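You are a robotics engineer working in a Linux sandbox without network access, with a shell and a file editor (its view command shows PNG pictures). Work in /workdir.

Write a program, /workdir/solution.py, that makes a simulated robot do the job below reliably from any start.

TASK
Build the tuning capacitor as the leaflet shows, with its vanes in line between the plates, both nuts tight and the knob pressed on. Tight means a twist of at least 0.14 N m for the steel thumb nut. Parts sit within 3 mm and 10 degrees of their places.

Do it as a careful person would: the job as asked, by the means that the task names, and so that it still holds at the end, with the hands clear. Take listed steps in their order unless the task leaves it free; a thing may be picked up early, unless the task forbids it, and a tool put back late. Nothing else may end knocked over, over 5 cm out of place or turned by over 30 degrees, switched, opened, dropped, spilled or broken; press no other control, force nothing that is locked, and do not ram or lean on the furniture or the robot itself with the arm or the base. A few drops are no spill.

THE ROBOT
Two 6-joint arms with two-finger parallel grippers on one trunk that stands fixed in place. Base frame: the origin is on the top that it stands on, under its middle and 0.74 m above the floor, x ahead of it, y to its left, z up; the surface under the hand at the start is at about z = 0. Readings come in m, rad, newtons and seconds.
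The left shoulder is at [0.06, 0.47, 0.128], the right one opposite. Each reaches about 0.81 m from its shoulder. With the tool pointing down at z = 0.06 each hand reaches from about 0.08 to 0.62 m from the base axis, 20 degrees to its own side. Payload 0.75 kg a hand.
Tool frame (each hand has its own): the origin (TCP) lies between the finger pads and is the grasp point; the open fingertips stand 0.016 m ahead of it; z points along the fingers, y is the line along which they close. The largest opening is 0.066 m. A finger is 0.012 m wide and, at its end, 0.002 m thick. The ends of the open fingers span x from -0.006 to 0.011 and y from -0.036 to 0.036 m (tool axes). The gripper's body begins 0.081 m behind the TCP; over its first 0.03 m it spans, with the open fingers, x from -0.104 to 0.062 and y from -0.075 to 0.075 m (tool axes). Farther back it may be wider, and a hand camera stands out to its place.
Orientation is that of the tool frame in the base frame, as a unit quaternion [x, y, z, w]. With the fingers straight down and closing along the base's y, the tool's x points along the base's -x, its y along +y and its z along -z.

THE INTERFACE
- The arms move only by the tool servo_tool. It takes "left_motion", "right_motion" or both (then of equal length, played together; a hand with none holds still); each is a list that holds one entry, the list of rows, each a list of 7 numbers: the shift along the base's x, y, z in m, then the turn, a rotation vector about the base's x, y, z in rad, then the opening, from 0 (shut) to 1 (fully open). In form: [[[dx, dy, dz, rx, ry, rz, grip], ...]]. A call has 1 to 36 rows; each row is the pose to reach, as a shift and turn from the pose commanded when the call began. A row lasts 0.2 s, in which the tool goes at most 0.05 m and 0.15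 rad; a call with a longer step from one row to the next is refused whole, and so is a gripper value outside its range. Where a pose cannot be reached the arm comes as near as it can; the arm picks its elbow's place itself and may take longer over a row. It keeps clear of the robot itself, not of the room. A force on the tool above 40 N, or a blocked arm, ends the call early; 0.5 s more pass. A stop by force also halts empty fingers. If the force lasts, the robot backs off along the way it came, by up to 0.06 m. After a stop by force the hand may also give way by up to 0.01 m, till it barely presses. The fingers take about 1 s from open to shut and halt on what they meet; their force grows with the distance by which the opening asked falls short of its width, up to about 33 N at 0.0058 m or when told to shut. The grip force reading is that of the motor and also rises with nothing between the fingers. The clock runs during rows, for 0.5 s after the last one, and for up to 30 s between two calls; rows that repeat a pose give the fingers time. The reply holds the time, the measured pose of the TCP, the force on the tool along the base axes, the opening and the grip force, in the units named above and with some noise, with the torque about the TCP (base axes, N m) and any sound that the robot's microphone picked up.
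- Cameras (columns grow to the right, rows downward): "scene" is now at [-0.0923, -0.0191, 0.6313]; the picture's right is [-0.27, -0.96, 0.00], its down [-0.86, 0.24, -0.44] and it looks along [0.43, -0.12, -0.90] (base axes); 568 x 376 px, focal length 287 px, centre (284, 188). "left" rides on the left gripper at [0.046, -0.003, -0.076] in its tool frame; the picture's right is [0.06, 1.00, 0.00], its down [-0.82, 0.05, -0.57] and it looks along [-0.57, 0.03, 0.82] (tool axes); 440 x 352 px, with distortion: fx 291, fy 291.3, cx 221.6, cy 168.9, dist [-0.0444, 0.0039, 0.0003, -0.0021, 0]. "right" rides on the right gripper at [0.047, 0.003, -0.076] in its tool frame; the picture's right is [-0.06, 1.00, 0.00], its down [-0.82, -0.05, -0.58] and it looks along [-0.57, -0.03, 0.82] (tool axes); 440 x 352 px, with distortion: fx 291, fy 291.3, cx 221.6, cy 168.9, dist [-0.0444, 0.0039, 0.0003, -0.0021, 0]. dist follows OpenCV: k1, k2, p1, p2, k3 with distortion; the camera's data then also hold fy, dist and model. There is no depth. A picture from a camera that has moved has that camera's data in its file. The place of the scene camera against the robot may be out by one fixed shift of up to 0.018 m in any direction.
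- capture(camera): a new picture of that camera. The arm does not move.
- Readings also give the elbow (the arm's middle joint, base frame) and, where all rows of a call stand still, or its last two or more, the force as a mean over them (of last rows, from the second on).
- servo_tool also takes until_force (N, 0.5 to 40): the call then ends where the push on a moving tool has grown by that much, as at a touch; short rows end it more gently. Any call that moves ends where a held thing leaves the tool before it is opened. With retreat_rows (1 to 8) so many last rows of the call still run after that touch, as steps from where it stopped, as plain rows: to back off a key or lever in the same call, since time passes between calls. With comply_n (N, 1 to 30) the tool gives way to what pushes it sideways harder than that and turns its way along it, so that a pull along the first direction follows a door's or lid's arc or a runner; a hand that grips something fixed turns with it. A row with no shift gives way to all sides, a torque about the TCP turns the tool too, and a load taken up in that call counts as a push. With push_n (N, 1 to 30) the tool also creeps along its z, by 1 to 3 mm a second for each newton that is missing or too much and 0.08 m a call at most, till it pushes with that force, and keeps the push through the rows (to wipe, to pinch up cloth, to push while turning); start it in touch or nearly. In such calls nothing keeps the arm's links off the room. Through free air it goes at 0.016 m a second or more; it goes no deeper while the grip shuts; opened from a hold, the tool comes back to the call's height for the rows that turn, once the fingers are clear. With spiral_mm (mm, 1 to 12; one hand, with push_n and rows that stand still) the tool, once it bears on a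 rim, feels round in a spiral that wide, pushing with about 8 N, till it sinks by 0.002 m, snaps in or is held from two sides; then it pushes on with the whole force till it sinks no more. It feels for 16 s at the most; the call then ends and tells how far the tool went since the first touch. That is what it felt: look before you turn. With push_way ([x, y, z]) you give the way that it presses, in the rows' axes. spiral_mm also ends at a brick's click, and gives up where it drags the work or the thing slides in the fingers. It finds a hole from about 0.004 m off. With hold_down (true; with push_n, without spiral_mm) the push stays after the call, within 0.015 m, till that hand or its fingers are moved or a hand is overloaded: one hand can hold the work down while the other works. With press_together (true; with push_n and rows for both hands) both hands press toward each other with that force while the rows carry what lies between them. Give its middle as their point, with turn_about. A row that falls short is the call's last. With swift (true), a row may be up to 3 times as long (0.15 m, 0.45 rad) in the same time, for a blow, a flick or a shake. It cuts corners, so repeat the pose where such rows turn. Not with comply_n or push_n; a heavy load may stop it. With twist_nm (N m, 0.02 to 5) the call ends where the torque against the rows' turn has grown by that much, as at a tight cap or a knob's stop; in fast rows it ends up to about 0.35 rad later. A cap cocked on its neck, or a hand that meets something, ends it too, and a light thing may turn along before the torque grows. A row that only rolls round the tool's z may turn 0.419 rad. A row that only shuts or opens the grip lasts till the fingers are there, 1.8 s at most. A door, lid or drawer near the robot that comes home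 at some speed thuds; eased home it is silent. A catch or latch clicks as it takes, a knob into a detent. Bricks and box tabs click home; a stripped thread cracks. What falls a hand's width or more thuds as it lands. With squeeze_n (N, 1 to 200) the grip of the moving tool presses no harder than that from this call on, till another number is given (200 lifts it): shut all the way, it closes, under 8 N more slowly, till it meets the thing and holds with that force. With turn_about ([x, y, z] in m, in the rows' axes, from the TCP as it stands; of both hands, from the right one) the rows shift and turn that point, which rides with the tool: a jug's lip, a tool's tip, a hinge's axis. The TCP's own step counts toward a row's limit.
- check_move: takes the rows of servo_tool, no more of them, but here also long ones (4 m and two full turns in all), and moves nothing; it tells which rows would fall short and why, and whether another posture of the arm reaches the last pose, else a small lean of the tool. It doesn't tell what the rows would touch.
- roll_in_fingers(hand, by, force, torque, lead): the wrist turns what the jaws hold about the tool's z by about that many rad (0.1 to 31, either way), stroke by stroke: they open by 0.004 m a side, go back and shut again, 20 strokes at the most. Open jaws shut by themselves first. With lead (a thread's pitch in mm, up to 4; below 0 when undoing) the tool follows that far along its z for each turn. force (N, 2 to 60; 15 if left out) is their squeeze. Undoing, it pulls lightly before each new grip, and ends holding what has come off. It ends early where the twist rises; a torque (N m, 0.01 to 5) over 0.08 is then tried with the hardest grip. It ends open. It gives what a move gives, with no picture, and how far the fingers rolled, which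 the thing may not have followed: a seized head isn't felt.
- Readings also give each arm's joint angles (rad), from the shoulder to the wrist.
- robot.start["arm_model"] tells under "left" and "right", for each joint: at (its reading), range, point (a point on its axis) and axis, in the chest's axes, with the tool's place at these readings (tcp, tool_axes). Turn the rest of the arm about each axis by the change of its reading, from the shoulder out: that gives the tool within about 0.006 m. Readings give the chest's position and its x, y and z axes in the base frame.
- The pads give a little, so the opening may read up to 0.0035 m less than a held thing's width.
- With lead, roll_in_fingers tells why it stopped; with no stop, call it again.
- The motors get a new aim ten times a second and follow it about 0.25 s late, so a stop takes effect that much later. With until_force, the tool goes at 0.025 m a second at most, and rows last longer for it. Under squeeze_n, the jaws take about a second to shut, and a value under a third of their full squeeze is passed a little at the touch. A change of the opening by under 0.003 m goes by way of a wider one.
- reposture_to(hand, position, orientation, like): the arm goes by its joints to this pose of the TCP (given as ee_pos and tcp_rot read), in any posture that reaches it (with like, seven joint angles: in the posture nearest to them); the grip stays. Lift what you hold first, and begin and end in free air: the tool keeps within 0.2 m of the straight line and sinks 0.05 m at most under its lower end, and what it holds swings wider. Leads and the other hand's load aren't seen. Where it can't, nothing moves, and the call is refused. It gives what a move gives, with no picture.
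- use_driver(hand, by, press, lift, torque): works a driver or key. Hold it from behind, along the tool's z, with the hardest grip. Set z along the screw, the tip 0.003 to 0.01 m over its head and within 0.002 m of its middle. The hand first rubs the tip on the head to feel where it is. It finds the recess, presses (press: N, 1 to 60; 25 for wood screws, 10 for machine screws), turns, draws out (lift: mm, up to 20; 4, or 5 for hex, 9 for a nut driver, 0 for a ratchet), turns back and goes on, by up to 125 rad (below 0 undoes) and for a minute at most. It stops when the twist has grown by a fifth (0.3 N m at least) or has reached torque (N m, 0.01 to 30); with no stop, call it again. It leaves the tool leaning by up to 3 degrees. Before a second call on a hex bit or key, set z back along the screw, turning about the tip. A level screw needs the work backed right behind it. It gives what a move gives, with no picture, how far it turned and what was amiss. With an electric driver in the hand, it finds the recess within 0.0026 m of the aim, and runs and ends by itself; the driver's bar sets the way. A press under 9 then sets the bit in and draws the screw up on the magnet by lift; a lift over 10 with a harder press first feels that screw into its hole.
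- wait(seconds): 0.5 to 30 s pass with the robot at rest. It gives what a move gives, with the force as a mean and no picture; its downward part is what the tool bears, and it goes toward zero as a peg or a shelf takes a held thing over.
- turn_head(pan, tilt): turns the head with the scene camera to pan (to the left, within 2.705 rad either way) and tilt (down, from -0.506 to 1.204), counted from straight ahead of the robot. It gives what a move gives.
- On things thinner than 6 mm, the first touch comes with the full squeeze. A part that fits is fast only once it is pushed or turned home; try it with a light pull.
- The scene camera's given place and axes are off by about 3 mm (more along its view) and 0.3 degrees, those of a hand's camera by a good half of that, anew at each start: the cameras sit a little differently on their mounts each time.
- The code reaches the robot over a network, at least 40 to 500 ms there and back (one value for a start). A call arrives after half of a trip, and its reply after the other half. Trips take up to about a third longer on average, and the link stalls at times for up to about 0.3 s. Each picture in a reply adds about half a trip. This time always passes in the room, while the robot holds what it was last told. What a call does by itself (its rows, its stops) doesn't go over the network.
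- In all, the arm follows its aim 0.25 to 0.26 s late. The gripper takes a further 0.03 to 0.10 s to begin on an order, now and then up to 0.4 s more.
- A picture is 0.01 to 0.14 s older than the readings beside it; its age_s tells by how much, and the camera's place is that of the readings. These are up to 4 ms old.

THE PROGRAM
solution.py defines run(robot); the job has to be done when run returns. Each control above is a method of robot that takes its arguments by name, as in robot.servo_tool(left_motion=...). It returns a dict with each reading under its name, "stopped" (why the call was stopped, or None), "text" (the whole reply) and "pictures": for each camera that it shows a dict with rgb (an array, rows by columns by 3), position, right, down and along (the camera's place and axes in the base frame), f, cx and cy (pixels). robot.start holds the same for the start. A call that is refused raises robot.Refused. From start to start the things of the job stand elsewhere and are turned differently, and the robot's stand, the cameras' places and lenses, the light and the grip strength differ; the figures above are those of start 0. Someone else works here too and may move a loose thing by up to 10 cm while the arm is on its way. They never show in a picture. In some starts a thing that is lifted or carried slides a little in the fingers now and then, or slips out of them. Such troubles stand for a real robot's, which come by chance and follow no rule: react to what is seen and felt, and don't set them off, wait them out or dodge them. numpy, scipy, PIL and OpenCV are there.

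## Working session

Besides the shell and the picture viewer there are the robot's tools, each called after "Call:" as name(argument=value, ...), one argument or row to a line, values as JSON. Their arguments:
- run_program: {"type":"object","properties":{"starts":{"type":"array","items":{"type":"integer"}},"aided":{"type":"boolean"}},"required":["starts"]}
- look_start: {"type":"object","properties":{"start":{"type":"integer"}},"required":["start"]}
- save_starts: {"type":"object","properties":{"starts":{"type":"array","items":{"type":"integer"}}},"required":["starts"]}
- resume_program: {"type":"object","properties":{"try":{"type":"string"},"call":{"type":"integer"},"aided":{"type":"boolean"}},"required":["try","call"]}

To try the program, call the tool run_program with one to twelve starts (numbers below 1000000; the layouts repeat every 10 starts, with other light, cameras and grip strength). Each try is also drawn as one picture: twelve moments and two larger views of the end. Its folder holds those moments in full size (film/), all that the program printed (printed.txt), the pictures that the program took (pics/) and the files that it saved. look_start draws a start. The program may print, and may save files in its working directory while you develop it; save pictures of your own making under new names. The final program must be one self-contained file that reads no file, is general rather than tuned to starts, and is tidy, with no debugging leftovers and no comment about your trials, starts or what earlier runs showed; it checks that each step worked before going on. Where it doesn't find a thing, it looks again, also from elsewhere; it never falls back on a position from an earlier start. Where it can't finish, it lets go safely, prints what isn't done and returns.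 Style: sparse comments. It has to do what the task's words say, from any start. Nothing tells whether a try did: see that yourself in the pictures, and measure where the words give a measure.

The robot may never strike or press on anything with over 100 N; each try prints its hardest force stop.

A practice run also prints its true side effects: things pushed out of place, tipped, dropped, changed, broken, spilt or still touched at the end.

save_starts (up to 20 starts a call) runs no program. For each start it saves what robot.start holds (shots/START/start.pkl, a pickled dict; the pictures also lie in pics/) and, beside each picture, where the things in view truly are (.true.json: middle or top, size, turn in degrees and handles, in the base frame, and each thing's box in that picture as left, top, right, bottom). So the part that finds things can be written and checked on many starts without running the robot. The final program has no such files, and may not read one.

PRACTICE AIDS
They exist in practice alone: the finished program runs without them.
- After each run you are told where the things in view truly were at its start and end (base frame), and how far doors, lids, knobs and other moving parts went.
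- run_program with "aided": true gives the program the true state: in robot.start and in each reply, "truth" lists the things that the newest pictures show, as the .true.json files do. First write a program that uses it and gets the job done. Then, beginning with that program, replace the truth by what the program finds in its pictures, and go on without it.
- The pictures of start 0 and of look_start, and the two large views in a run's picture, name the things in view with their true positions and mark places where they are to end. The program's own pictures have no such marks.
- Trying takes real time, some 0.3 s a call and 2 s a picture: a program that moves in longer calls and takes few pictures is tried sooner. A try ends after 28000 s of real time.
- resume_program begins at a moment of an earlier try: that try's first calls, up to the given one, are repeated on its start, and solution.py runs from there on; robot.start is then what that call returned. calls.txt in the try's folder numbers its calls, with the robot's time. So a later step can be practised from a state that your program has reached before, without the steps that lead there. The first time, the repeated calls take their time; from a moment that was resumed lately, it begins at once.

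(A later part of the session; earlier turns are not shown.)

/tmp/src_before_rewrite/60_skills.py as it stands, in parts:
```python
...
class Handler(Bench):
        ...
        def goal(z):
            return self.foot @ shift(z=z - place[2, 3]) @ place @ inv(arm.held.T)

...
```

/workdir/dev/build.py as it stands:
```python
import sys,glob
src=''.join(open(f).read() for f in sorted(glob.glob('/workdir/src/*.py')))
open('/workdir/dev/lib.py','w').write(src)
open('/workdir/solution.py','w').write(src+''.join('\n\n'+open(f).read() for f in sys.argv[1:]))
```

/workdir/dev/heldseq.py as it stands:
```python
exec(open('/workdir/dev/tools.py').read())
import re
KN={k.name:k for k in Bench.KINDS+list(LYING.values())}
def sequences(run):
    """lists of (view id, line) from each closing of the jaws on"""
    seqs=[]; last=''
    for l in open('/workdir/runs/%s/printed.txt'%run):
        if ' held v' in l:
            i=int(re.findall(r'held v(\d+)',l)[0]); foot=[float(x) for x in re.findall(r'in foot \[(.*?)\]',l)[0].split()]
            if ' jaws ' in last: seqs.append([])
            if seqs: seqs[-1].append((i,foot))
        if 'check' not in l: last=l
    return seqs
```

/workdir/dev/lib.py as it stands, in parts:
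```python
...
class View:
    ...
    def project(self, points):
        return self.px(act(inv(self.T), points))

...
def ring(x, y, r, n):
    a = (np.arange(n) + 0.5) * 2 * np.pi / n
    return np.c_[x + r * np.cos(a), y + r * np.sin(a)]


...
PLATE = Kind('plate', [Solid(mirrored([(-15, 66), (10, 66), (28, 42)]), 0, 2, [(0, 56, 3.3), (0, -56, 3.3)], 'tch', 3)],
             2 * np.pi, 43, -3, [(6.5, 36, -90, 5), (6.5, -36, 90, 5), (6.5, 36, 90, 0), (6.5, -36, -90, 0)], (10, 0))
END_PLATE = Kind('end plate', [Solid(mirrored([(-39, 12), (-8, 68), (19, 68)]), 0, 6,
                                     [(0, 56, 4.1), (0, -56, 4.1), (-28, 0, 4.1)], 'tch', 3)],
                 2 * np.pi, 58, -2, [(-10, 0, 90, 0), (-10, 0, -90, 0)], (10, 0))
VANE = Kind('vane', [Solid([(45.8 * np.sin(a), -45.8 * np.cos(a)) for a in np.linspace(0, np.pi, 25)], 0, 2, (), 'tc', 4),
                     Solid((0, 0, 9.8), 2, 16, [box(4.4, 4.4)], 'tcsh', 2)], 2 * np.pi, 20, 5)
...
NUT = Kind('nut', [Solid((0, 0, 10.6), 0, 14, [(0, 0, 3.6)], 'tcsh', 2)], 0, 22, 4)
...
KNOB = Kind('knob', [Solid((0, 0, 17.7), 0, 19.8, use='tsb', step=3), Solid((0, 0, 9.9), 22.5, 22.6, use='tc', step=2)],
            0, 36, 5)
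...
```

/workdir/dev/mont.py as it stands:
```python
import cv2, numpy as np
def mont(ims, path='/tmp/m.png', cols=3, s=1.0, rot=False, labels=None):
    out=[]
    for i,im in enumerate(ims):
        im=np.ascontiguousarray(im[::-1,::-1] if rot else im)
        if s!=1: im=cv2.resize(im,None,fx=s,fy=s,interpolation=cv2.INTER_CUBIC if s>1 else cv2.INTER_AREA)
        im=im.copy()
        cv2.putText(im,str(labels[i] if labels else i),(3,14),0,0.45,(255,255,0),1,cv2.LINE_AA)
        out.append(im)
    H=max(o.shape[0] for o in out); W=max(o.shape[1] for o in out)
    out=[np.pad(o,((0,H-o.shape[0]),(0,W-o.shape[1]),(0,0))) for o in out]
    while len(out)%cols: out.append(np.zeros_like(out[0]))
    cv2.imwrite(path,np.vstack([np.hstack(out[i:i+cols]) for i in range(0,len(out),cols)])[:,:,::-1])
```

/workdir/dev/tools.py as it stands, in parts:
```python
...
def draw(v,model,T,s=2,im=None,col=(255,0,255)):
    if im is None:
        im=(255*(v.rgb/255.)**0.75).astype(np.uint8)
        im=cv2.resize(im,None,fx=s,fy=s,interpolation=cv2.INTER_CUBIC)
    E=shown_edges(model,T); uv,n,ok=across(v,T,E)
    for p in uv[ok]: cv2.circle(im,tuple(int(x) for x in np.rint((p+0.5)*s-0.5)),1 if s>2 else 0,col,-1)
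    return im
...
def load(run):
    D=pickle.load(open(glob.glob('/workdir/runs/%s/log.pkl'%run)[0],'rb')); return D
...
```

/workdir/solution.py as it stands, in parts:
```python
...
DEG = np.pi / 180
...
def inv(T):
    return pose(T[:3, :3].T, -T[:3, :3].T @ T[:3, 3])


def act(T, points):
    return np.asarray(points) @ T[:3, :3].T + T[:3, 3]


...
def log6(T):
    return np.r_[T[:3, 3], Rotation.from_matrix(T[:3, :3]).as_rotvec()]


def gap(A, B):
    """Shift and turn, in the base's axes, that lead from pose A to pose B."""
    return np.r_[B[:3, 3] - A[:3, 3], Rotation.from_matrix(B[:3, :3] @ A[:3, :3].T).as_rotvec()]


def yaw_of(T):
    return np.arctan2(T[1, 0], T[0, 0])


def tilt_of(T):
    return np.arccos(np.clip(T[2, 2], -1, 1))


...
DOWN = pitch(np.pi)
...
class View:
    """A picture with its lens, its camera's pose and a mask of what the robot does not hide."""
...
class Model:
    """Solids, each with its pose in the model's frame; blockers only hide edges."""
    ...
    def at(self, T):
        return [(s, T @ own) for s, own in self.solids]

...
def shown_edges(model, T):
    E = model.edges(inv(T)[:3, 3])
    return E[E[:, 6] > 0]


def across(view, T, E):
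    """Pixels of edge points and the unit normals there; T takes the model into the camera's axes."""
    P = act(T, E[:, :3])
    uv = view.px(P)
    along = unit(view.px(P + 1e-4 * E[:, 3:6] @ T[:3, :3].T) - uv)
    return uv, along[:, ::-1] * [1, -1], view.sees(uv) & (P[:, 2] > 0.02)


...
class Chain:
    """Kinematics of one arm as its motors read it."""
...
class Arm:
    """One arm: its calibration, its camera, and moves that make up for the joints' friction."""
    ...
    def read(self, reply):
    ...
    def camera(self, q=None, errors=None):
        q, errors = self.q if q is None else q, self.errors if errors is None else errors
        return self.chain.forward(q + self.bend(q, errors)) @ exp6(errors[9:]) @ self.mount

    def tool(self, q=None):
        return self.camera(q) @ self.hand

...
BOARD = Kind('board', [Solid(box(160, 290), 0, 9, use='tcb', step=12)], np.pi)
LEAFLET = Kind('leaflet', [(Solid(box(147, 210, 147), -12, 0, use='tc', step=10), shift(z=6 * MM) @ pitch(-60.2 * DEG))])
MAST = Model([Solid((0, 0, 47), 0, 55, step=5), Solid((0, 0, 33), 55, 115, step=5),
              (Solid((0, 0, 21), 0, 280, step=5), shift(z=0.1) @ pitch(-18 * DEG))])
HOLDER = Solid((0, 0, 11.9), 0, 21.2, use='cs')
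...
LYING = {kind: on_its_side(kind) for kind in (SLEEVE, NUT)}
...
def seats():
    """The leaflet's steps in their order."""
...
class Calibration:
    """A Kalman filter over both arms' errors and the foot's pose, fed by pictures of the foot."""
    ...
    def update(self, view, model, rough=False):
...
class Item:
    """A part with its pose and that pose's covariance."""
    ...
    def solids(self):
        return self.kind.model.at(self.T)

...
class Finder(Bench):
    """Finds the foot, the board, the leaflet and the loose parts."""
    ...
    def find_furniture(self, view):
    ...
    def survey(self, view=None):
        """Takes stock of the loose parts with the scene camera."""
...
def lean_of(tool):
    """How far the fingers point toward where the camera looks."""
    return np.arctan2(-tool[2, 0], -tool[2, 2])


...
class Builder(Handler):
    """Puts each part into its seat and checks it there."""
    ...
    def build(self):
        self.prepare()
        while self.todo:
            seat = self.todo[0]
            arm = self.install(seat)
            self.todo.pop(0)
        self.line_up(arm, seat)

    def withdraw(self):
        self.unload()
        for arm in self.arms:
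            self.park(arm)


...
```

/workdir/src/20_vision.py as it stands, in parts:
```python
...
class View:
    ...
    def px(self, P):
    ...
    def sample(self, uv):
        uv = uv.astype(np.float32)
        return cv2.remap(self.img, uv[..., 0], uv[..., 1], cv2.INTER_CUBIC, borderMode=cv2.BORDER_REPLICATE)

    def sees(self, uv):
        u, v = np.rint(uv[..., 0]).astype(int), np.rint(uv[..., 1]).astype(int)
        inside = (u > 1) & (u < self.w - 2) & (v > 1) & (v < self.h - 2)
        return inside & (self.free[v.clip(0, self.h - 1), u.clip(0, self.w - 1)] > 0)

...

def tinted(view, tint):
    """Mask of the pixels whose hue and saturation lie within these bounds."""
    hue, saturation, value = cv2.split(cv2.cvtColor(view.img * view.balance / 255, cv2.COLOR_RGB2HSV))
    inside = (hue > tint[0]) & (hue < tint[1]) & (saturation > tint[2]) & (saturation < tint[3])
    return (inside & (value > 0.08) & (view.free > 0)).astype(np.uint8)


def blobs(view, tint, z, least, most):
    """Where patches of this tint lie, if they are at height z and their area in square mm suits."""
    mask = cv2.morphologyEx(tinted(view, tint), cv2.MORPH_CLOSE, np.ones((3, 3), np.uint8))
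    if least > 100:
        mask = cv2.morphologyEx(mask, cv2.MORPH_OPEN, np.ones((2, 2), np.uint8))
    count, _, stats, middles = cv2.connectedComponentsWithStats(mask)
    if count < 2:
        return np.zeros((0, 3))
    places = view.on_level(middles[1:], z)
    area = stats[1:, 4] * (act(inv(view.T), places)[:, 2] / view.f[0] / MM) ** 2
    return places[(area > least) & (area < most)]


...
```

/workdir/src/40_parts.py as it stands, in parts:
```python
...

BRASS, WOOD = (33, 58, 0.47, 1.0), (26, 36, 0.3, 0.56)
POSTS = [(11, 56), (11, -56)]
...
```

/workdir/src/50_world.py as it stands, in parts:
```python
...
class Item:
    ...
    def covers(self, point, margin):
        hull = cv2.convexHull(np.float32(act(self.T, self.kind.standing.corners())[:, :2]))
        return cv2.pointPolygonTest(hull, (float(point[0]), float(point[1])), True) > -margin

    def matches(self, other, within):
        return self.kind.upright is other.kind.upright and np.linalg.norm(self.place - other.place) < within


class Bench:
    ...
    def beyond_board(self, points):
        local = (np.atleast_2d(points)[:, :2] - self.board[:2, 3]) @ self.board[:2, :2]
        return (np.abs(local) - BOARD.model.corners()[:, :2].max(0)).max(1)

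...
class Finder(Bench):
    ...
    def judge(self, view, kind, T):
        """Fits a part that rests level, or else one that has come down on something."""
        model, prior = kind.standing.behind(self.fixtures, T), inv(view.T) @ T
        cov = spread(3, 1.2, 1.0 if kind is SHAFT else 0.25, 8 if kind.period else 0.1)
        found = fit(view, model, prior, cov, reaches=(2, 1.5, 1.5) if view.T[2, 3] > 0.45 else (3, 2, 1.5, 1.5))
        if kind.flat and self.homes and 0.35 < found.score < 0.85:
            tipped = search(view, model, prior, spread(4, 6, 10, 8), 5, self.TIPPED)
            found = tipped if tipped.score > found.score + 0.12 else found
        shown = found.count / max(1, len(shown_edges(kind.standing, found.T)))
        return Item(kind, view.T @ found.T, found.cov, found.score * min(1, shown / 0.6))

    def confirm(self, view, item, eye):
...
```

```bash
cd /workdir && cat > dev/hooks.py <<'EOF'
import pickle, time, sys, traceback
DEV = dict(views=[], moves=[], T0=time.time(), calls=0, t=0, marks=[])
np.set_printoptions(precision=2, suppress=True, linewidth=200)
def say(*a): print('[%d %ds]' % (DEV['calls'], DEV['t']), *a)
def _wrap_robot(robot):
    class W:
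        Refused = robot.Refused
        start = robot.start
        def __getattr__(self, name):
            f = getattr(robot, name)
            def g(**kw):
                DEV['calls'] += 1
                r = f(**kw)
                DEV['t'] = r.get('t', DEV.get('t'))
                if r.get('truth'): DEV['truth'] = r['truth']
                if name not in ('capture', 'check_move'): DEV.setdefault('raw', []).append(dict(call=DEV['calls'], name=name, kw=kw, tag=DEV.get('tag'), r={k: v for k, v in r.items() if k not in ('pictures', 'text', 'truth')}))
                extra = [l for l in r['text'].split('\n') if any(w in l for w in ('sound', 'heard', 'click', 'thud', 'crack'))]
                if r.get('stopped') or extra: say('!!', name, r.get('stopped'), extra)
                if name == 'check_move' and 'short' in r['text']: say('check', r['text'][:110])
                if name == 'capture' and kw['camera'] == 'scene': DEV['scene_truth'] = r.get('truth')
                return r
            return g
    return W()
def _keep(v, arm):
    v.rec = dict(png=cv2.imencode('.png', v.rgb)[1], f=v.f, c=v.c, dist=v.dist, T=v.T, call=DEV['calls'], tag=DEV.get('tag'), fits=[], side='scene', hand=None, id=len(DEV['views']), truth=DEV.get('truth'))
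    if arm: v.rec.update(q=v.q, side=arm.side, width=v.width, hand=arm.hand, balance=arm.balance, held=arm.held and (arm.held.kind.name, arm.held.T))
    DEV['views'].append(v.rec); DEV['view'] = v
def _hook(cls, name):
    def deco(g):
        f = getattr(cls, name)
        setattr(cls, name, lambda self, *a, **k: g(f, self, *a, **k))
    return deco
def _mark(view, label, model, T, score):
    if hasattr(view, 'rec'):
        E = shown_edges(model, T); uv, _, ok = across(view, T, E)
        view.rec['fits'].append(dict(label=label, T=T, score=score, uv=np.float32(uv[ok])))
def _it(i): return '%s(%d,%d,%d,%.2f)' % (i.kind.name, *i.T[:3, 3] * 1e3, i.score)
@_hook(Arm, 'look')
def _(f, self):
    v = f(self); _keep(v, self)
    return v
@_hook(Finder, 'overview')
def _(f, self):
    v = f(self); _keep(v, None)
    if self.eye is not None: v.rec['T'] = self.eye
    return v
@_hook(Finder, 'scene')
def _(f, self):
    foot = self.foot; v = f(self); say('scene v%d' % v.rec['id'], '' if foot is self.foot else 'NOTE foot re-found, moved %s' % (log6(inv(foot) @ self.foot) * 1e3)); return v
@_hook(Finder, 'find_furniture')
def _(f, self, view):
    f(self, view); view.rec['T'] = view.T; say('board', log6(self.board) * 1e3, 'foot', log6(self.foot) * 1e3, 'leaflet', [T[:3, 3] * 1e3 for s, T in self.fixtures[3:]])
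@_hook(Arm, 'follow')
def _(f, self, path, *a, **kw):
    q0, aim0 = self.q, self.aim
    r = f(self, path, *a, **kw)
    F = np.array(self.reply[self.side + '_wrist_force'])
    if len(path):
        miss = gap(self.tool(path[-1]), self.tool())
        DEV['moves'].append(dict(side=self.side, q0=q0, aim0=aim0, path=np.array(path), q=self.q, aim=self.aim, miss=miss, F=F, call=DEV['calls'], tag=DEV.get('tag'), kw=kw))
        if kw.get('contact') or np.abs(miss[:3]).max() > .005: say('   move z %.1f miss' % (self.tool()[2, 3] * 1e3), miss * 1e3, 'F', F)
    else: say('   jaws %.1f' % (self.width * 1e3), 'force', self.reply[self.side + '_gripper_force'])
    return r
@_hook(Arm, 'settle')
def _(f, self, goal, points, *a, **k):
    n = DEV['calls']; f(self, goal, points, *a, **k)
    say('   settle n=%d miss %.2f dz %.1f' % (DEV['calls'] - n, self.miss(goal, points) * 1e3, (self.tool()[2, 3] - goal[2, 3]) * 1e3))
@_hook(Arm, 'bear')
def _(f, self, force):
    r = f(self, force); say('   bear %d z %.1f' % (force, self.tool()[2, 3] * 1e3), 'F', np.array(self.reply[self.side + '_wrist_force'])); return r
_search = search
def search(*a, **k):
    DEV['found'] = _search(*a, **k); DEV['searches'] = DEV.get('searches', 0) + 1; return DEV['found']
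@_hook(Calibration, 'update')
def _(f, self, view, model, *a, **k):
    before = inv(view.arm.camera(view.q)) @ self.foot; foot = self.foot; view.rec.setdefault('cal', []).append(dict(foot=foot, prior=before, P=self.P, errors=view.arm.errors, mount=view.arm.mount))
    r = f(self, view, model, *a, **k); F = DEV['found']; _mark(view, 'foot', model, F.T, F.score); view.rec['T'] = view.T; view.rec['foot'] = self.foot
    by = log6(inv(foot) @ self.foot) * 1e3
    say('  cal v%d' % view.rec['id'], r, '%.2f n%d cost %.1f' % (F.score, F.count, F.cost), 'top moved', (act(inv(before) @ F.T, [0.011, 0, .115]) - [0.011, 0, .115]) * 1e3, 'NOTE foot by %s' % by if DEV.get('tag') and np.abs(by / [1, 1, 1, 15, 15, 15]).max() > 1.2 else '')
    return r
@_hook(Handler, 'refine')
def _(f, self, view, item, *a):
    T0 = item.T; r = f(self, view, item, *a); F = DEV['found']; _mark(view, item.kind.name, item.kind.standing, F.T, F.score)
    say('  refine v%d' % view.rec['id'], '%.2f n%d' % (F.score, F.count), item.T[:3, 3] * 1e3, 'by', log6(inv(T0) @ item.T) * 1e3)
    return r
@_hook(Finder, 'sighted')
def _(f, self, view, kind, centre, radius):
    r = f(self, view, kind, centre, radius)
    for i in r: _mark(view, i.kind.name, i.kind.standing, inv(view.T) @ i.T, i.score)
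    if view.rec['side'] != 'scene': say('  sighted v%d' % view.rec['id'], *map(_it, r))
    return r
@_hook(Finder, 'confirm')
def _(f, self, view, item, eye):
    r = f(self, view, item, eye); F = DEV['found']; _mark(view, item.kind.name, item.kind.standing, F.T, F.score)
    say('  confirm v%d %.2f z %.1f' % (view.rec['id'], F.score, (view.T @ F.T)[2, 3] * 1e3), r and _it(r) + ' tilt %.1f' % (tilt_of(r.T) / DEG), '' if r else 'NOTE unconfirmed'); return r
@_hook(Finder, 'seek')
def _(f, self, kind, place):
    say('NOTE seek', kind.name, place * 1e3); return f(self, kind, place)
@_hook(Handler, 'approach')
def _(f, self, arm, item, grip):
    r, view = f(self, arm, item, grip)
    say('  approach v%d' % DEV['view'].rec['id'], arm.side, item.T[:3, 3] * 1e3, r and (r.kind.name, round(r.score, 2), r.T[:3, 3] * 1e3, round(yaw_of(r.T) / DEG)))
    return r, view
@_hook(Handler, 'grasp')
def _(f, self, arm, item, grip):
    T = item.T @ grip; say('  grasp', arm.side, _it(item), 'yaw', round(yaw_of(T @ DOWN) / DEG), 'lean', round(lean_of(T) / DEG))
    r = f(self, arm, item, grip)
    if not r: say('NOTE grasp failed')
    return r
@_hook(Handler, 'regard')
def _(f, self, arm, *a, **k):
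    T0 = arm.held.T; view = f(self, arm, *a, **k); h = arm.held
    if h:
        free = view.free; view.free = np.ones_like(free); _mark(view, 'held', h.kind.model, arm.hand @ h.T, h.score); view.free = free
        say('  held v%d %.2f w%.1f' % (view.rec['id'], h.score, arm.width * 1e3), 'at', h.T[:3, 3] * 1e3, 'by', gap(T0, h.T) * 1e3, 'in foot', (inv(self.foot) @ arm.tool() @ h.T)[:3, 3] * 1e3)
    return view
@_hook(Finder, 'survey')
def _(f, self, *a, **k):
    f(self, *a, **k); say('survey v%d' % self.plan_view.rec['id'], *map(_it, self.items))
    if DEV.get('scene_truth'): say('truth', *['%s(%d,%d,%d|%d,%d)' % (t['name'].split()[-1], *np.array(t['centre']) * 1e3, t['yaw'], t['tilt']) for t in DEV['scene_truth'] if 'centre' in t and 'yaw' in t])
_fit = fit
def fit(*a, **k):
    r = _fit(*a, **k); DEV.setdefault('fits', []).append((r, a[1])); del DEV['fits'][:-60]; return r
@_hook(Builder, 'find_on_rods')
def _(f, self, v, seat, place, *a, **k):
    DEV['fits'] = []; r = f(self, v, seat, place, *a, **k)
    F, model = max([x for x in DEV['fits'] if x[1].solids[0][0] is seat.kind.model.solids[0][0]], key=lambda x: x[0].merit)
    _mark(v, 'held', model, F.T, F.score)
    say('  INSPECT v%d %.2f n%d' % (v.rec['id'], F.score, F.count), None if r is None else log6(inv(place) @ r) * 1e3)
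    return r
@_hook(Builder, 'vane_angle')
def _(f, self, v):
    DEV['fits'] = []; r = f(self, v)
    F, model = max(DEV['fits'], key=lambda x: x[0].merit); _mark(v, 'held', model, F.T, F.score)
    say('  NOTE VANES v%d %.2f n%d' % (v.rec['id'], F.score, F.count), r and round(r / DEG, 1)); return r
@_hook(Builder, 'hover')
def _(f, self, arm, seat):
    r = f(self, arm, seat); say('  hover', arm.side, 'end %.1f' % (r[1] * 1e3), 'yaw', round(yaw_of(arm.tool() @ DOWN) / DEG), 'q', arm.q); return r
@_hook(Builder, 'tighten')
def _(f, self, arm, friction):
    r = f(self, arm, friction); say('  NOTE tighten', r, 'friction %.3f twist %.3f' % (friction, arm.twist)); return r
@_hook(Builder, 'regrip')
def _(f, self, arm, seat, found):
    say('NOTE regrip', log6(inv(seat.T) @ found) * 1e3); return f(self, arm, seat, found)
@_hook(Handler, 'relay')
def _(f, self, arm, item, grip, seat):
    say('  RELAY', arm.side, item.kind.name, 'lean', round(lean_of(grip) / DEG)); f(self, arm, item, grip, seat); say('  relayed to', self.items[-1].T[:3, 3] * 1e3)
@_hook(Arm, 'roll')
def _(f, self, angle, *a, **k):
    r = f(self, angle, *a, **k); say('   roll %.2f -> q6 %.3f aim %.3f' % (angle, self.q[5], self.aim[5]), 'M', np.array(self.reply[self.side + '_torque']), 'F', np.array(self.reply[self.side + '_wrist_force']), 'w %.1f' % (self.width * 1e3), self.tool()[:3, 3] * 1e3); return r
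_KINDS = {k.name: k for k in Finder.KINDS + list(LYING.values())}
def checkpoint(h, **extra):
    it = lambda i: i and (i.kind.name, i.T, i.cov, i.score, getattr(i, 'origin', None))
    arms = [dict({k: v for k, v in a.__dict__.items() if k not in ('robot', 'reply', 'held', 'chain')}, chain=a.chain.__dict__, held=it(a.held)) for a in h.arms]
    st = dict(arms=arms, foot=h.foot, P=h.calibration.P, board=h.board, eye=h.eye, failed=h.failed, todo=len(h.todo), plan=h.plan_view.rec['id'], planT=h.plan_view.T, extra=extra,
              fixtures=[('holder' if s is HOLDER else 'leaflet', T) for s, T in h.fixtures[3:]], **{k: [it(i) for i in getattr(h, k)] for k in ('items', 'built', 'homes', 'misses')})
    DEV.setdefault('states', {})[DEV['calls']] = st; say('CHECKPOINT', DEV['calls'])
def restore(robot, st):
    h = Builder.__new__(Builder); h.robot = robot; h.arms = []
    def it(r):
        if not r: return None
        i = Item(_KINDS[r[0]], r[1], r[2], r[3]); i.origin = r[4]; return i
    for d in st['arms']:
        a = Arm.__new__(Arm); a.__dict__.update(d); a.robot = robot; a.chain = Chain.__new__(Chain); a.chain.__dict__.update(d['chain']); a.held = it(d['held']); h.arms.append(a)
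    h.calibration = Calibration(h.arms, st['foot']); h.calibration.P = st['P']; h.board, h.eye, h.failed = st['board'], st['eye'], list(st['failed'])
    for k in ('items', 'built', 'homes', 'misses'): setattr(h, k, [it(r) for r in st[k]])
    h.fixtures = MAST.at(np.eye(4)) + [(HOLDER if n == 'holder' else LEAFLET.model.solids[0][0], T) for n, T in st['fixtures']]; h.todo = seats()[20 - st['todo']:]
    d, T = st['plan_rec'], st['planT']
    h.plan_view = View(dict(rgb=cv2.imdecode(d['png'], 1), f=d['f'][0], fy=d['f'][1], cx=d['c'][0] + .5, cy=d['c'][1] + .5, dist=d['dist'], right=T[:3, 0], down=T[:3, 1], along=T[:3, 2], position=T[:3, 3])); _keep(h.plan_view, None)
    for a in h.arms: a.read(robot.start) if a.side + '_joint angles' in robot.start else None
    return h, st['extra']
@_hook(Builder, 'install')
def _(f, self, seat):
    DEV['tag'] = seat.kind.name; DEV['step'] = 20 - len(self.todo); say('STEP', DEV['step'], seat.kind.name); checkpoint(self); return f(self, seat)
@_hook(Builder, 'line_up')
def _(f, self, arm, seat):
    DEV['tag'] = 'line up'; say('STEP 20 line'); checkpoint(self); return f(self, arm, seat)
def dump(**extra):
    DEV.update(extra)
    pickle.dump({k: v for k, v in DEV.items() if k not in ('view', 'found', 'fits')}, open('log.pkl', 'wb'))
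EOF
cat > dev/full.py <<'EOF'
def run(robot):
    robot = _wrap_robot(robot)
    h = Builder(robot)
    try:
        try: h.build(); print('BUILT')
        except Exception: traceback.print_exc(file=sys.stdout)
        h.withdraw()
    except Exception: traceback.print_exc(file=sys.stdout)
    finally: dump(); print('real', time.time() - DEV['T0'], 'cpu', time.process_time()); print('-' * 1500)
EOF
cat > dev/mkres.py <<'EOF'
"""python3 dev/mkres.py RUN_startN CALL appendix.py -> builds solution.py for resume_program"""
import sys, pickle, base64, zlib, subprocess
run, call, app = sys.argv[1], int(sys.argv[2]), sys.argv[3]
D = pickle.load(open('/workdir/runs/%s/log.pkl' % run, 'rb')); st = D['states'][call]
st['plan_rec'] = {k: D['views'][st['plan']][k] for k in ('png', 'f', 'c', 'dist')}
open('/tmp/blob.py', 'w').write('import base64, zlib\nSTATE = pickle.loads(zlib.decompress(base64.b64decode(%r)))\n' % base64.b64encode(zlib.compress(pickle.dumps(st))).decode())
subprocess.run(['python3', '/workdir/dev/build.py', '/workdir/dev/hooks.py', '/tmp/blob.py', app], check=True)
EOF
sed -i 's/Bench.KINDS/Finder.KINDS/' dev/heldseq.py
python3 - <<'EOF'
import pickle
P=pickle.load(open('/tmp/plans.pkl','rb')); print(type(P),len(P)); 
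EOF
cat > /tmp/t_plan.py <<'EOF'
exec(open('/workdir/dev/tools.py').read())
import json,time
P=pickle.load(open('/tmp/plans.pkl','rb'))
ims=[]
for N in range(10):
    rgb,f,c,dist,T,foot,board=P[N]
    st=pickle.load(open('/workdir/shots/%d/start.pkl'%N,'rb'))
    class R: start=st
    h=Builder(R()); h.calibration=Calibration(h.arms,foot)
    v=View(dict(rgb=rgb,f=f[0],fy=f[1],cx=c[0]+.5,cy=c[1]+.5,dist=dist,right=T[:3,0],down=T[:3,1],along=T[:3,2],position=T[:3,3]))
    t=time.time(); h.find_furniture(v); t1=time.time(); h.survey(v); t2=time.time()
    from collections import Counter
    print(N,'board',log6(h.board)[[0,1,5]]*1e3,'leaflet',[np.r_[T[:2,3]*1e3,yaw_of(T)/DEG] for s,T in h.fixtures[3:]],'%.1f %.1f'%(t1-t,t2-t1),dict(Counter(i.kind.name for i in h.items)))
    v.free[:]=1
    im=draw(v,BOARD.model,inv(v.T)@h.board,s=2)
    im=draw(v,Model(h.fixtures),inv(v.T),2,im,(0,255,255))
    for i in h.items: im=draw(v,i.kind.standing,inv(v.T)@i.T,2,im,(0,255,0))
    cv2.imwrite('/tmp/plan%d.png'%N,im[...,::-1])
EOF
python3 /tmp/t_plan.py
```

```text
<class 'list'> 10
0 board [222.35 -69.21  -8.33] leaflet [array([443.15, -38.07,   2.3 ])] 0.3 15.3 {'plate': 4, 'end plate': 1, 'vane': 3, 'knob': 1, 'shaft': 1, 'sleeve': 8, 'nut': 3}
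1 board [222.66 -64.21  -0.77] leaflet [array([419.27, -27.15,   2.43])] 0.3 13.1 {'plate': 4, 'end plate': 1, 'vane': 3, 'knob': 1, 'shaft': 1, 'sleeve': 8, 'nut': 2}
2 board [222.6  -69.67  -5.58] leaflet [array([ 452.19, -102.02,   -7.75])] 0.2 12.6 {'plate': 4, 'end plate': 1, 'vane': 3, 'knob': 1, 'shaft': 1, 'sleeve': 8, 'nut': 2}
3 board [225.82 -65.4  -10.31] leaflet [array([448.75, -58.78,  -5.57])] 0.2 12.1 {'plate': 4, 'end plate': 1, 'vane': 3, 'knob': 1, 'shaft': 1, 'sleeve': 8, 'nut': 3}
4 board [212.03 -63.56  -1.5 ] leaflet [array([416.73, -48.88,  -2.19])] 0.2 12.3 {'plate': 4, 'end plate': 1, 'vane': 3, 'knob': 1, 'shaft': 1, 'sleeve': 8, 'nut': 2}
5 board [221.18 -61.65   1.97] leaflet [array([ 465.41, -111.4 ,   -0.56])] 0.2 12.5 {'plate': 4, 'end plate': 1, 'vane': 1, 'knob': 1, 'shaft': 1, 'sleeve': 8, 'nut': 2}
6 board [223.33 -64.24  -4.41] leaflet [array([455.11, -14.87,   0.98])] 0.3 11.7 {'plate': 4, 'end plate': 1, 'vane': 3, 'knob': 1, 'shaft': 1, 'sleeve': 8, 'nut': 2}
7 board [222.42 -63.23  -7.36] leaflet [array([429.69, -79.36,  -3.82])] 0.2 12.8 {'plate': 4, 'end plate': 1, 'vane': 3, 'knob': 1, 'shaft': 1, 'sleeve': 8, 'nut': 2}
8 board [217.53 -63.21   1.88] leaflet [array([416.21, -84.56,  -3.02])] 0.3 11.6 {'plate': 4, 'end plate': 1, 'vane': 3, 'knob': 1, 'shaft': 1, 'sleeve': 8, 'nut': 2}
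9 board [211.61 -63.31  -2.7 ] leaflet [array([449.95, -52.81,  -3.24])] 0.3 15.5 {'plate': 4, 'end plate': 1, 'vane': 3, 'knob': 1, 'shaft': 1, 'sleeve': 8, 'nut': 2}
```

```bash
cd /workdir && python3 - <<'EOF'
import cv2,numpy as np
ims=[cv2.imread('/tmp/plan%d.png'%n)[60:700,180:1080] for n in (0,3,5,8)]
cv2.imwrite('/tmp/m.png',np.vstack([np.hstack(ims[:2]),np.hstack(ims[2:])]))
EOF
```

```text
(no output)
```

View /tmp/m.png

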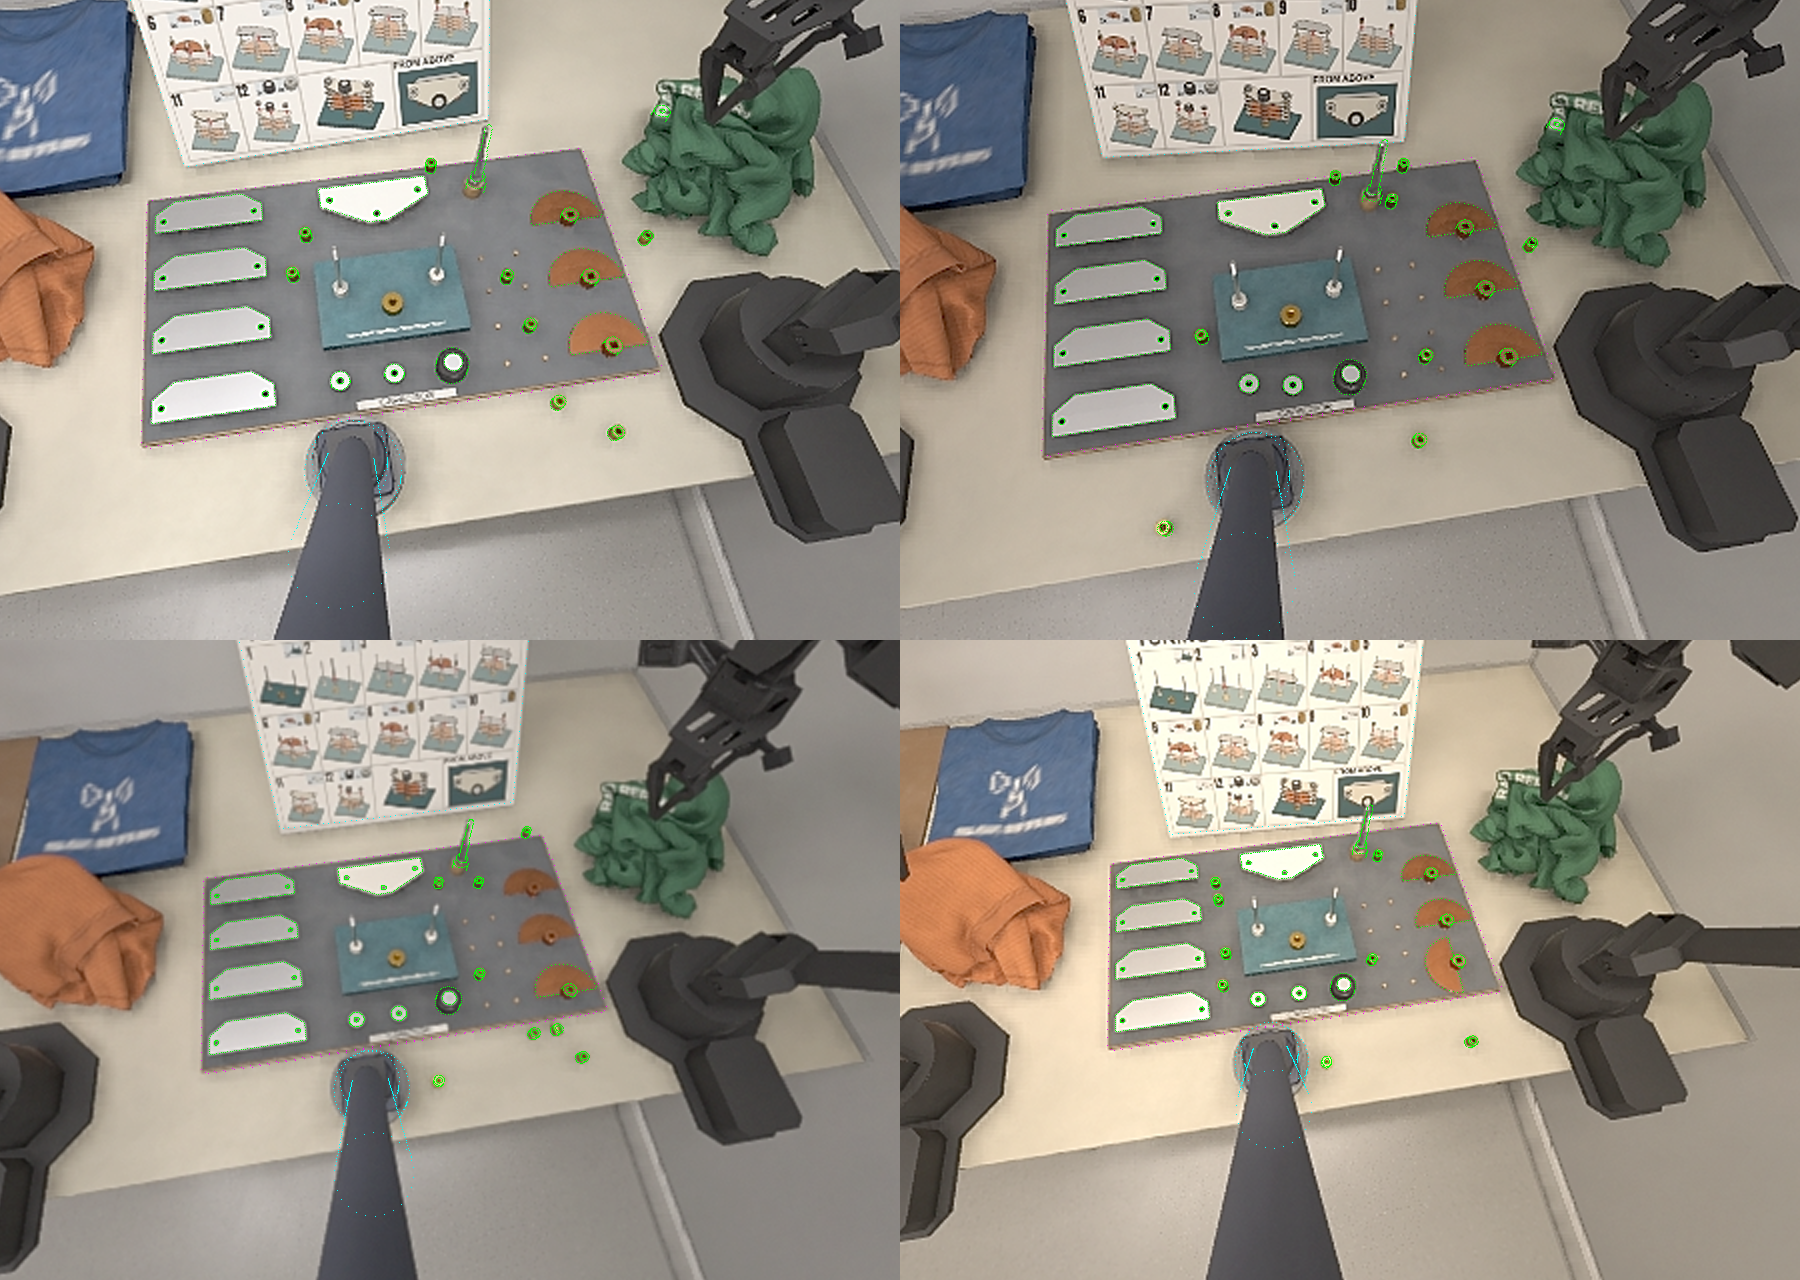

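```bash
cd /workdir && cat > /tmp/t_plan2.py <<'EOF'
exec(open('/workdir/dev/tools.py').read())
import json,time
P=pickle.load(open('/tmp/plans.pkl','rb'))
_j=Finder.judge; LOG=[]
def j(self,view,kind,T):
    r=_j(self,view,kind,T); LOG.append(r); return r
Finder.judge=j
for N in range(10):
    rgb,f,c,dist,T,foot,board=P[N]
    st=pickle.load(open('/workdir/shots/%d/start.pkl'%N,'rb'))
    class R: start=st
    h=Builder(R()); h.calibration=Calibration(h.arms,foot)
    v=View(dict(rgb=rgb,f=f[0],fy=f[1],cx=c[0]+.5,cy=c[1]+.5,dist=dist,right=T[:3,0],down=T[:3,1],along=T[:3,2],position=T[:3,3]))
    h.find_furniture(v); LOG.clear(); h.survey(v)
    out=[]
    for k,n in ((PLATE,4),(END_PLATE,1),(VANE,3),(KNOB,1),(NUT,2)):
        kept=[]
        for i in sorted([i for i in LOG if i.kind is k],key=lambda i:-i.score):
            if h.beyond_board(i.place)[0]<.13 and not any(i.matches(o,.65*k.width+.003) for o in kept): kept.append(i)
        out.append('%s %s|%s'%(k.name,' '.join('%.2f'%i.score for i in kept[:n]),' '.join('%.2f'%i.score for i in kept[n:n+2])))
    print(N,*out,sep='  ')
EOF
python3 /tmp/t_plan2.py
```

```text
0  plate 1.00 1.00 1.00 1.00|0.65 0.63  end plate 1.00|0.69 0.60  vane 1.00 0.99 0.98|0.76 0.71  knob 1.00|0.63 0.56  nut 1.00 1.00|0.97 0.94
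1  plate 1.00 1.00 1.00 1.00|0.66 0.65  end plate 1.00|0.74 0.66  vane 0.99 0.96 0.94|0.80 0.69  knob 1.00|0.63 0.63  nut 1.00 1.00|0.97 0.94
2  plate 1.00 1.00 1.00 1.00|0.62 0.58  end plate 0.99|0.79 0.64  vane 0.93 0.89 0.87|0.74 0.74  knob 0.96|0.59 0.57  nut 1.00 1.00|0.92 0.87
3  plate 1.00 1.00 1.00 1.00|0.66 0.61  end plate 1.00|0.72 0.64  vane 0.97 0.97 0.96|0.79 0.75  knob 1.00|0.62 0.47  nut 1.00 1.00|0.93 0.92
4  plate 1.00 1.00 1.00 1.00|0.60 0.60  end plate 1.00|0.69 0.64  vane 0.99 0.93 0.91|0.81 0.81  knob 0.98|0.65 0.63  nut 1.00 1.00|0.96 0.95
5  plate 1.00 1.00 1.00 1.00|0.71 0.56  end plate 1.00|0.70 0.70  vane 0.85 0.85 0.79|0.75 0.66  knob 1.00|0.58 0.56  nut 1.00 1.00|0.84 0.83
6  plate 1.00 1.00 1.00 1.00|0.64 0.62  end plate 1.00|0.74 0.69  vane 0.92 0.92 0.89|0.81 0.65  knob 0.98|0.62 0.59  nut 1.00 1.00|0.96 0.95
7  plate 1.00 1.00 1.00 1.00|0.63 0.61  end plate 1.00|0.74 0.66  vane 0.95 0.94 0.88|0.71 0.70  knob 0.96|0.63 0.54  nut 1.00 1.00|0.94 0.91
8  plate 1.00 1.00 1.00 1.00|0.63 0.63  end plate 1.00|0.75 0.71  vane 0.99 0.97 0.90|0.74 0.71  knob 1.00|0.66 0.64  nut 1.00 1.00|1.00 0.95
9  plate 1.00 1.00 1.00 1.00|0.70 0.59  end plate 1.00|0.74 0.74  vane 0.92 0.87 0.86|0.80 0.71  knob 0.99|0.61 0.61  nut 1.00 1.00|0.88 0.88
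```

```bash
cd /workdir && cat >> /tmp/t_plan2.py <<'EOF'
    kept=[]
    for i in sorted([i for i in LOG if i.kind is VANE],key=lambda i:-i.score):
        if h.beyond_board(i.place)[0]<.2 and not any(i.matches(o,.65*VANE.width+.003) for o in kept): kept.append(i)
    hsv=cv2.cvtColor(v.img*v.balance/255,cv2.COLOR_RGB2HSV)
    for i in kept[:6]:
        uv=np.rint(v.project(act(i.T,np.c_[ring(0.022,0,.012,12)*[1,2],np.zeros(12)]))).astype(int)
        c=hsv[uv[:,1].clip(0,v.h-1),uv[:,0].clip(0,v.w-1)]
        if N in (0,4,5,9): print('     ',i.place*1e3,'%.2f'%i.score,np.median(c,0),[o.kind.name for o in h.items if o.covers(i.place,.002)])
EOF
python3 /tmp/t_plan2.py | cut -c1-110
```

```text
0  plate 1.00 1.00 1.00 1.00|0.65 0.63  end plate 1.00|0.69 0.60  vane 1.00 0.99 0.98|0.76 0.71  knob 1.00|0.6
      [ 110.88 -305.41] 1.00 [22.22  0.66  0.61] ['vane']
      [ 198.67 -305.96] 0.99 [22.2   0.67  0.54] ['vane']
      [ 286.39 -306.45] 0.98 [22.64  0.67  0.46] ['vane']
      [100.55 -74.33] 0.76 [224.08   0.01   0.4 ] []
      [110.12 -11.18] 0.71 [201.68   0.02   0.39] []
      [ 446.73 -522.74] 0.66 [122.13   0.27   0.31] []
1  plate 1.00 1.00 1.00 1.00|0.66 0.65  end plate 1.00|0.74 0.66  vane 0.99 0.96 0.94|0.80 0.69  knob 1.00|0.6
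2  plate 1.00 1.00 1.00 1.00|0.62 0.58  end plate 0.99|0.79 0.64  vane 0.93 0.89 0.87|0.74 0.74  knob 0.96|0.5
3  plate 1.00 1.00 1.00 1.00|0.66 0.61  end plate 1.00|0.72 0.64  vane 0.97 0.97 0.96|0.79 0.75  knob 1.00|0.6
4  plate 1.00 1.00 1.00 1.00|0.60 0.60  end plate 1.00|0.69 0.64  vane 0.99 0.93 0.91|0.81 0.81  knob 0.98|0.6
      [ 101.91 -301.4 ] 0.99 [22.29  0.66  0.64] ['vane']
      [ 189.75 -301.32] 0.93 [22.17  0.66  0.57] ['vane']
      [ 277.5  -301.38] 0.91 [22.32  0.67  0.5 ] ['vane']
      [105.27   0.27] 0.81 [203.4    0.01   0.42] []
      [ 85.53 -22.74] 0.81 [171.34   0.02   0.46] []
      [ 410.07 -498.06] 0.76 [134.12   0.38   0.3 ] []
5  plate 1.00 1.00 1.00 1.00|0.71 0.56  end plate 1.00|0.70 0.70  vane 0.85 0.85 0.79|0.75 0.66  knob 1.00|0.5
      [ 112.48 -300.38] 0.85 [22.36  0.67  0.46] ['vane']
      [ 199.84 -299.57] 0.85 [22.89  0.67  0.42] []
      [ 287.59 -299.3 ] 0.79 [22.48  0.67  0.39] []
      [101.46  -8.37] 0.75 [198.17   0.02   0.32] []
      [ 438.56 -505.37] 0.68 [132.71   0.36   0.27] []
      [ 84.93 -61.15] 0.66 [77.7   0.04  0.37] []
6  plate 1.00 1.00 1.00 1.00|0.64 0.62  end plate 1.00|0.74 0.69  vane 0.92 0.92 0.89|0.81 0.65  knob 0.98|0.6
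7  plate 1.00 1.00 1.00 1.00|0.63 0.61  end plate 1.00|0.74 0.66  vane 0.95 0.94 0.88|0.71 0.70  knob 0.96|0.6
8  plate 1.00 1.00 1.00 1.00|0.63 0.63  end plate 1.00|0.75 0.71  vane 0.99 0.97 0.90|0.74 0.71  knob 1.00|0.6
9  plate 1.00 1.00 1.00 1.00|0.70 0.59  end plate 1.00|0.74 0.74  vane 0.92 0.87 0.86|0.80 0.71  knob 0.99|0.6
      [ 101.22 -301.04] 0.92 [21.39  0.66  0.56] ['vane']
      [ 189.   -301.22] 0.87 [21.72  0.66  0.49] ['vane']
      [ 276.75 -301.49] 0.86 [21.75  0.67  0.44] ['vane']
      [91.42 -9.54] 0.80 [204.03   0.02   0.36] []
      [ 74.78 -62.52] 0.71 [57.28  0.04  0.44] []
      [196.94 377.08] 0.61 [19.83  0.66  0.68] []
```

```bash
cd /workdir && python3 - <<'EOF'
import re
p='src/50_world.py'; s=open(p).read()
s=s.replace("""        shown = found.count / max(1, len(shown_edges(kind.standing, found.T)))
        return Item(kind, view.T @ found.T, found.cov, found.score * min(1, shown / 0.6))
""","""        score = found.score * min(1, found.count / max(1, len(shown_edges(kind.standing, found.T))) / 0.6)
        if kind is VANE:
            uv = view.px(act(found.T, np.c_[ring(0.024, 0, 0.011, 12) * [1, 2], np.zeros(12)]))
            copper = has_tint(view, view.sample(uv[None]), COPPER)[0][view.sees(uv)]
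            score = min(1, score * (0.6 + 0.55 * copper.sum() / max(1, len(copper))))
        return Item(kind, view.T @ found.T, found.cov, score)
""")
open(p,'w').write(s)
p='src/20_vision.py'; s=open(p).read()
s=s.replace('''def tinted(view, tint):
    """Mask of the pixels whose hue and saturation lie within these bounds."""
    hue, saturation, value = cv2.split(cv2.cvtColor(view.img * view.balance / 255, cv2.COLOR_RGB2HSV))
    inside = (hue > tint[0]) & (hue < tint[1]) & (saturation > tint[2]) & (saturation < tint[3])
    return (inside & (value > 0.08) & (view.free > 0)).astype(np.uint8)
''','''def has_tint(view, colours, tint):
    """Which of a picture's colours have a hue and a saturation within these bounds."""
    hue, saturation, value = cv2.split(cv2.cvtColor(colours * view.balance / 255, cv2.COLOR_RGB2HSV))
    return (hue > tint[0]) & (hue < tint[1]) & (saturation > tint[2]) & (saturation < tint[3]) & (value > 0.08)
''')
s=s.replace("mask = cv2.morphologyEx(tinted(view, tint), cv2.MORPH_CLOSE, np.ones((3, 3), np.uint8))","mask = cv2.morphologyEx(view.free * has_tint(view, view.img, tint), cv2.MORPH_CLOSE, np.ones((3, 3), np.uint8))")
open(p,'w').write(s)
p='src/40_parts.py'; s=open(p).read()
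s=s.replace("BRASS, WOOD = (33, 58, 0.47, 1.0), (26, 36, 0.3, 0.56)","BRASS, COPPER, WOOD = (33, 58, 0.47, 1.0), (12, 31, 0.4, 0.9), (26, 36, 0.3, 0.56)")
open(p,'w').write(s)
EOF
grep -n "tinted" src/*.py; python3 /tmp/t_plan.py | cut -d'{' -f2
```

```text
'plate': 4, 'end plate': 1, 'vane': 3, 'knob': 1, 'shaft': 1, 'sleeve': 8, 'nut': 3}
'plate': 4, 'end plate': 1, 'vane': 3, 'knob': 1, 'shaft': 1, 'sleeve': 8, 'nut': 2}
'plate': 4, 'end plate': 1, 'vane': 3, 'knob': 1, 'shaft': 1, 'sleeve': 8, 'nut': 2}
'plate': 4, 'end plate': 1, 'vane': 3, 'knob': 1, 'shaft': 1, 'sleeve': 8, 'nut': 3}
'plate': 4, 'end plate': 1, 'vane': 3, 'knob': 1, 'shaft': 1, 'sleeve': 8, 'nut': 2}
'plate': 4, 'end plate': 1, 'vane': 3, 'knob': 1, 'shaft': 1, 'sleeve': 8, 'nut': 2}
'plate': 4, 'end plate': 1, 'vane': 3, 'knob': 1, 'shaft': 1, 'sleeve': 8, 'nut': 2}
'plate': 4, 'end plate': 1, 'vane': 3, 'knob': 1, 'shaft': 1, 'sleeve': 8, 'nut': 2}
'plate': 4, 'end plate': 1, 'vane': 3, 'knob': 1, 'shaft': 1, 'sleeve': 8, 'nut': 2}
'plate': 4, 'end plate': 1, 'vane': 3, 'knob': 1, 'shaft': 1, 'sleeve': 8, 'nut': 2}
```

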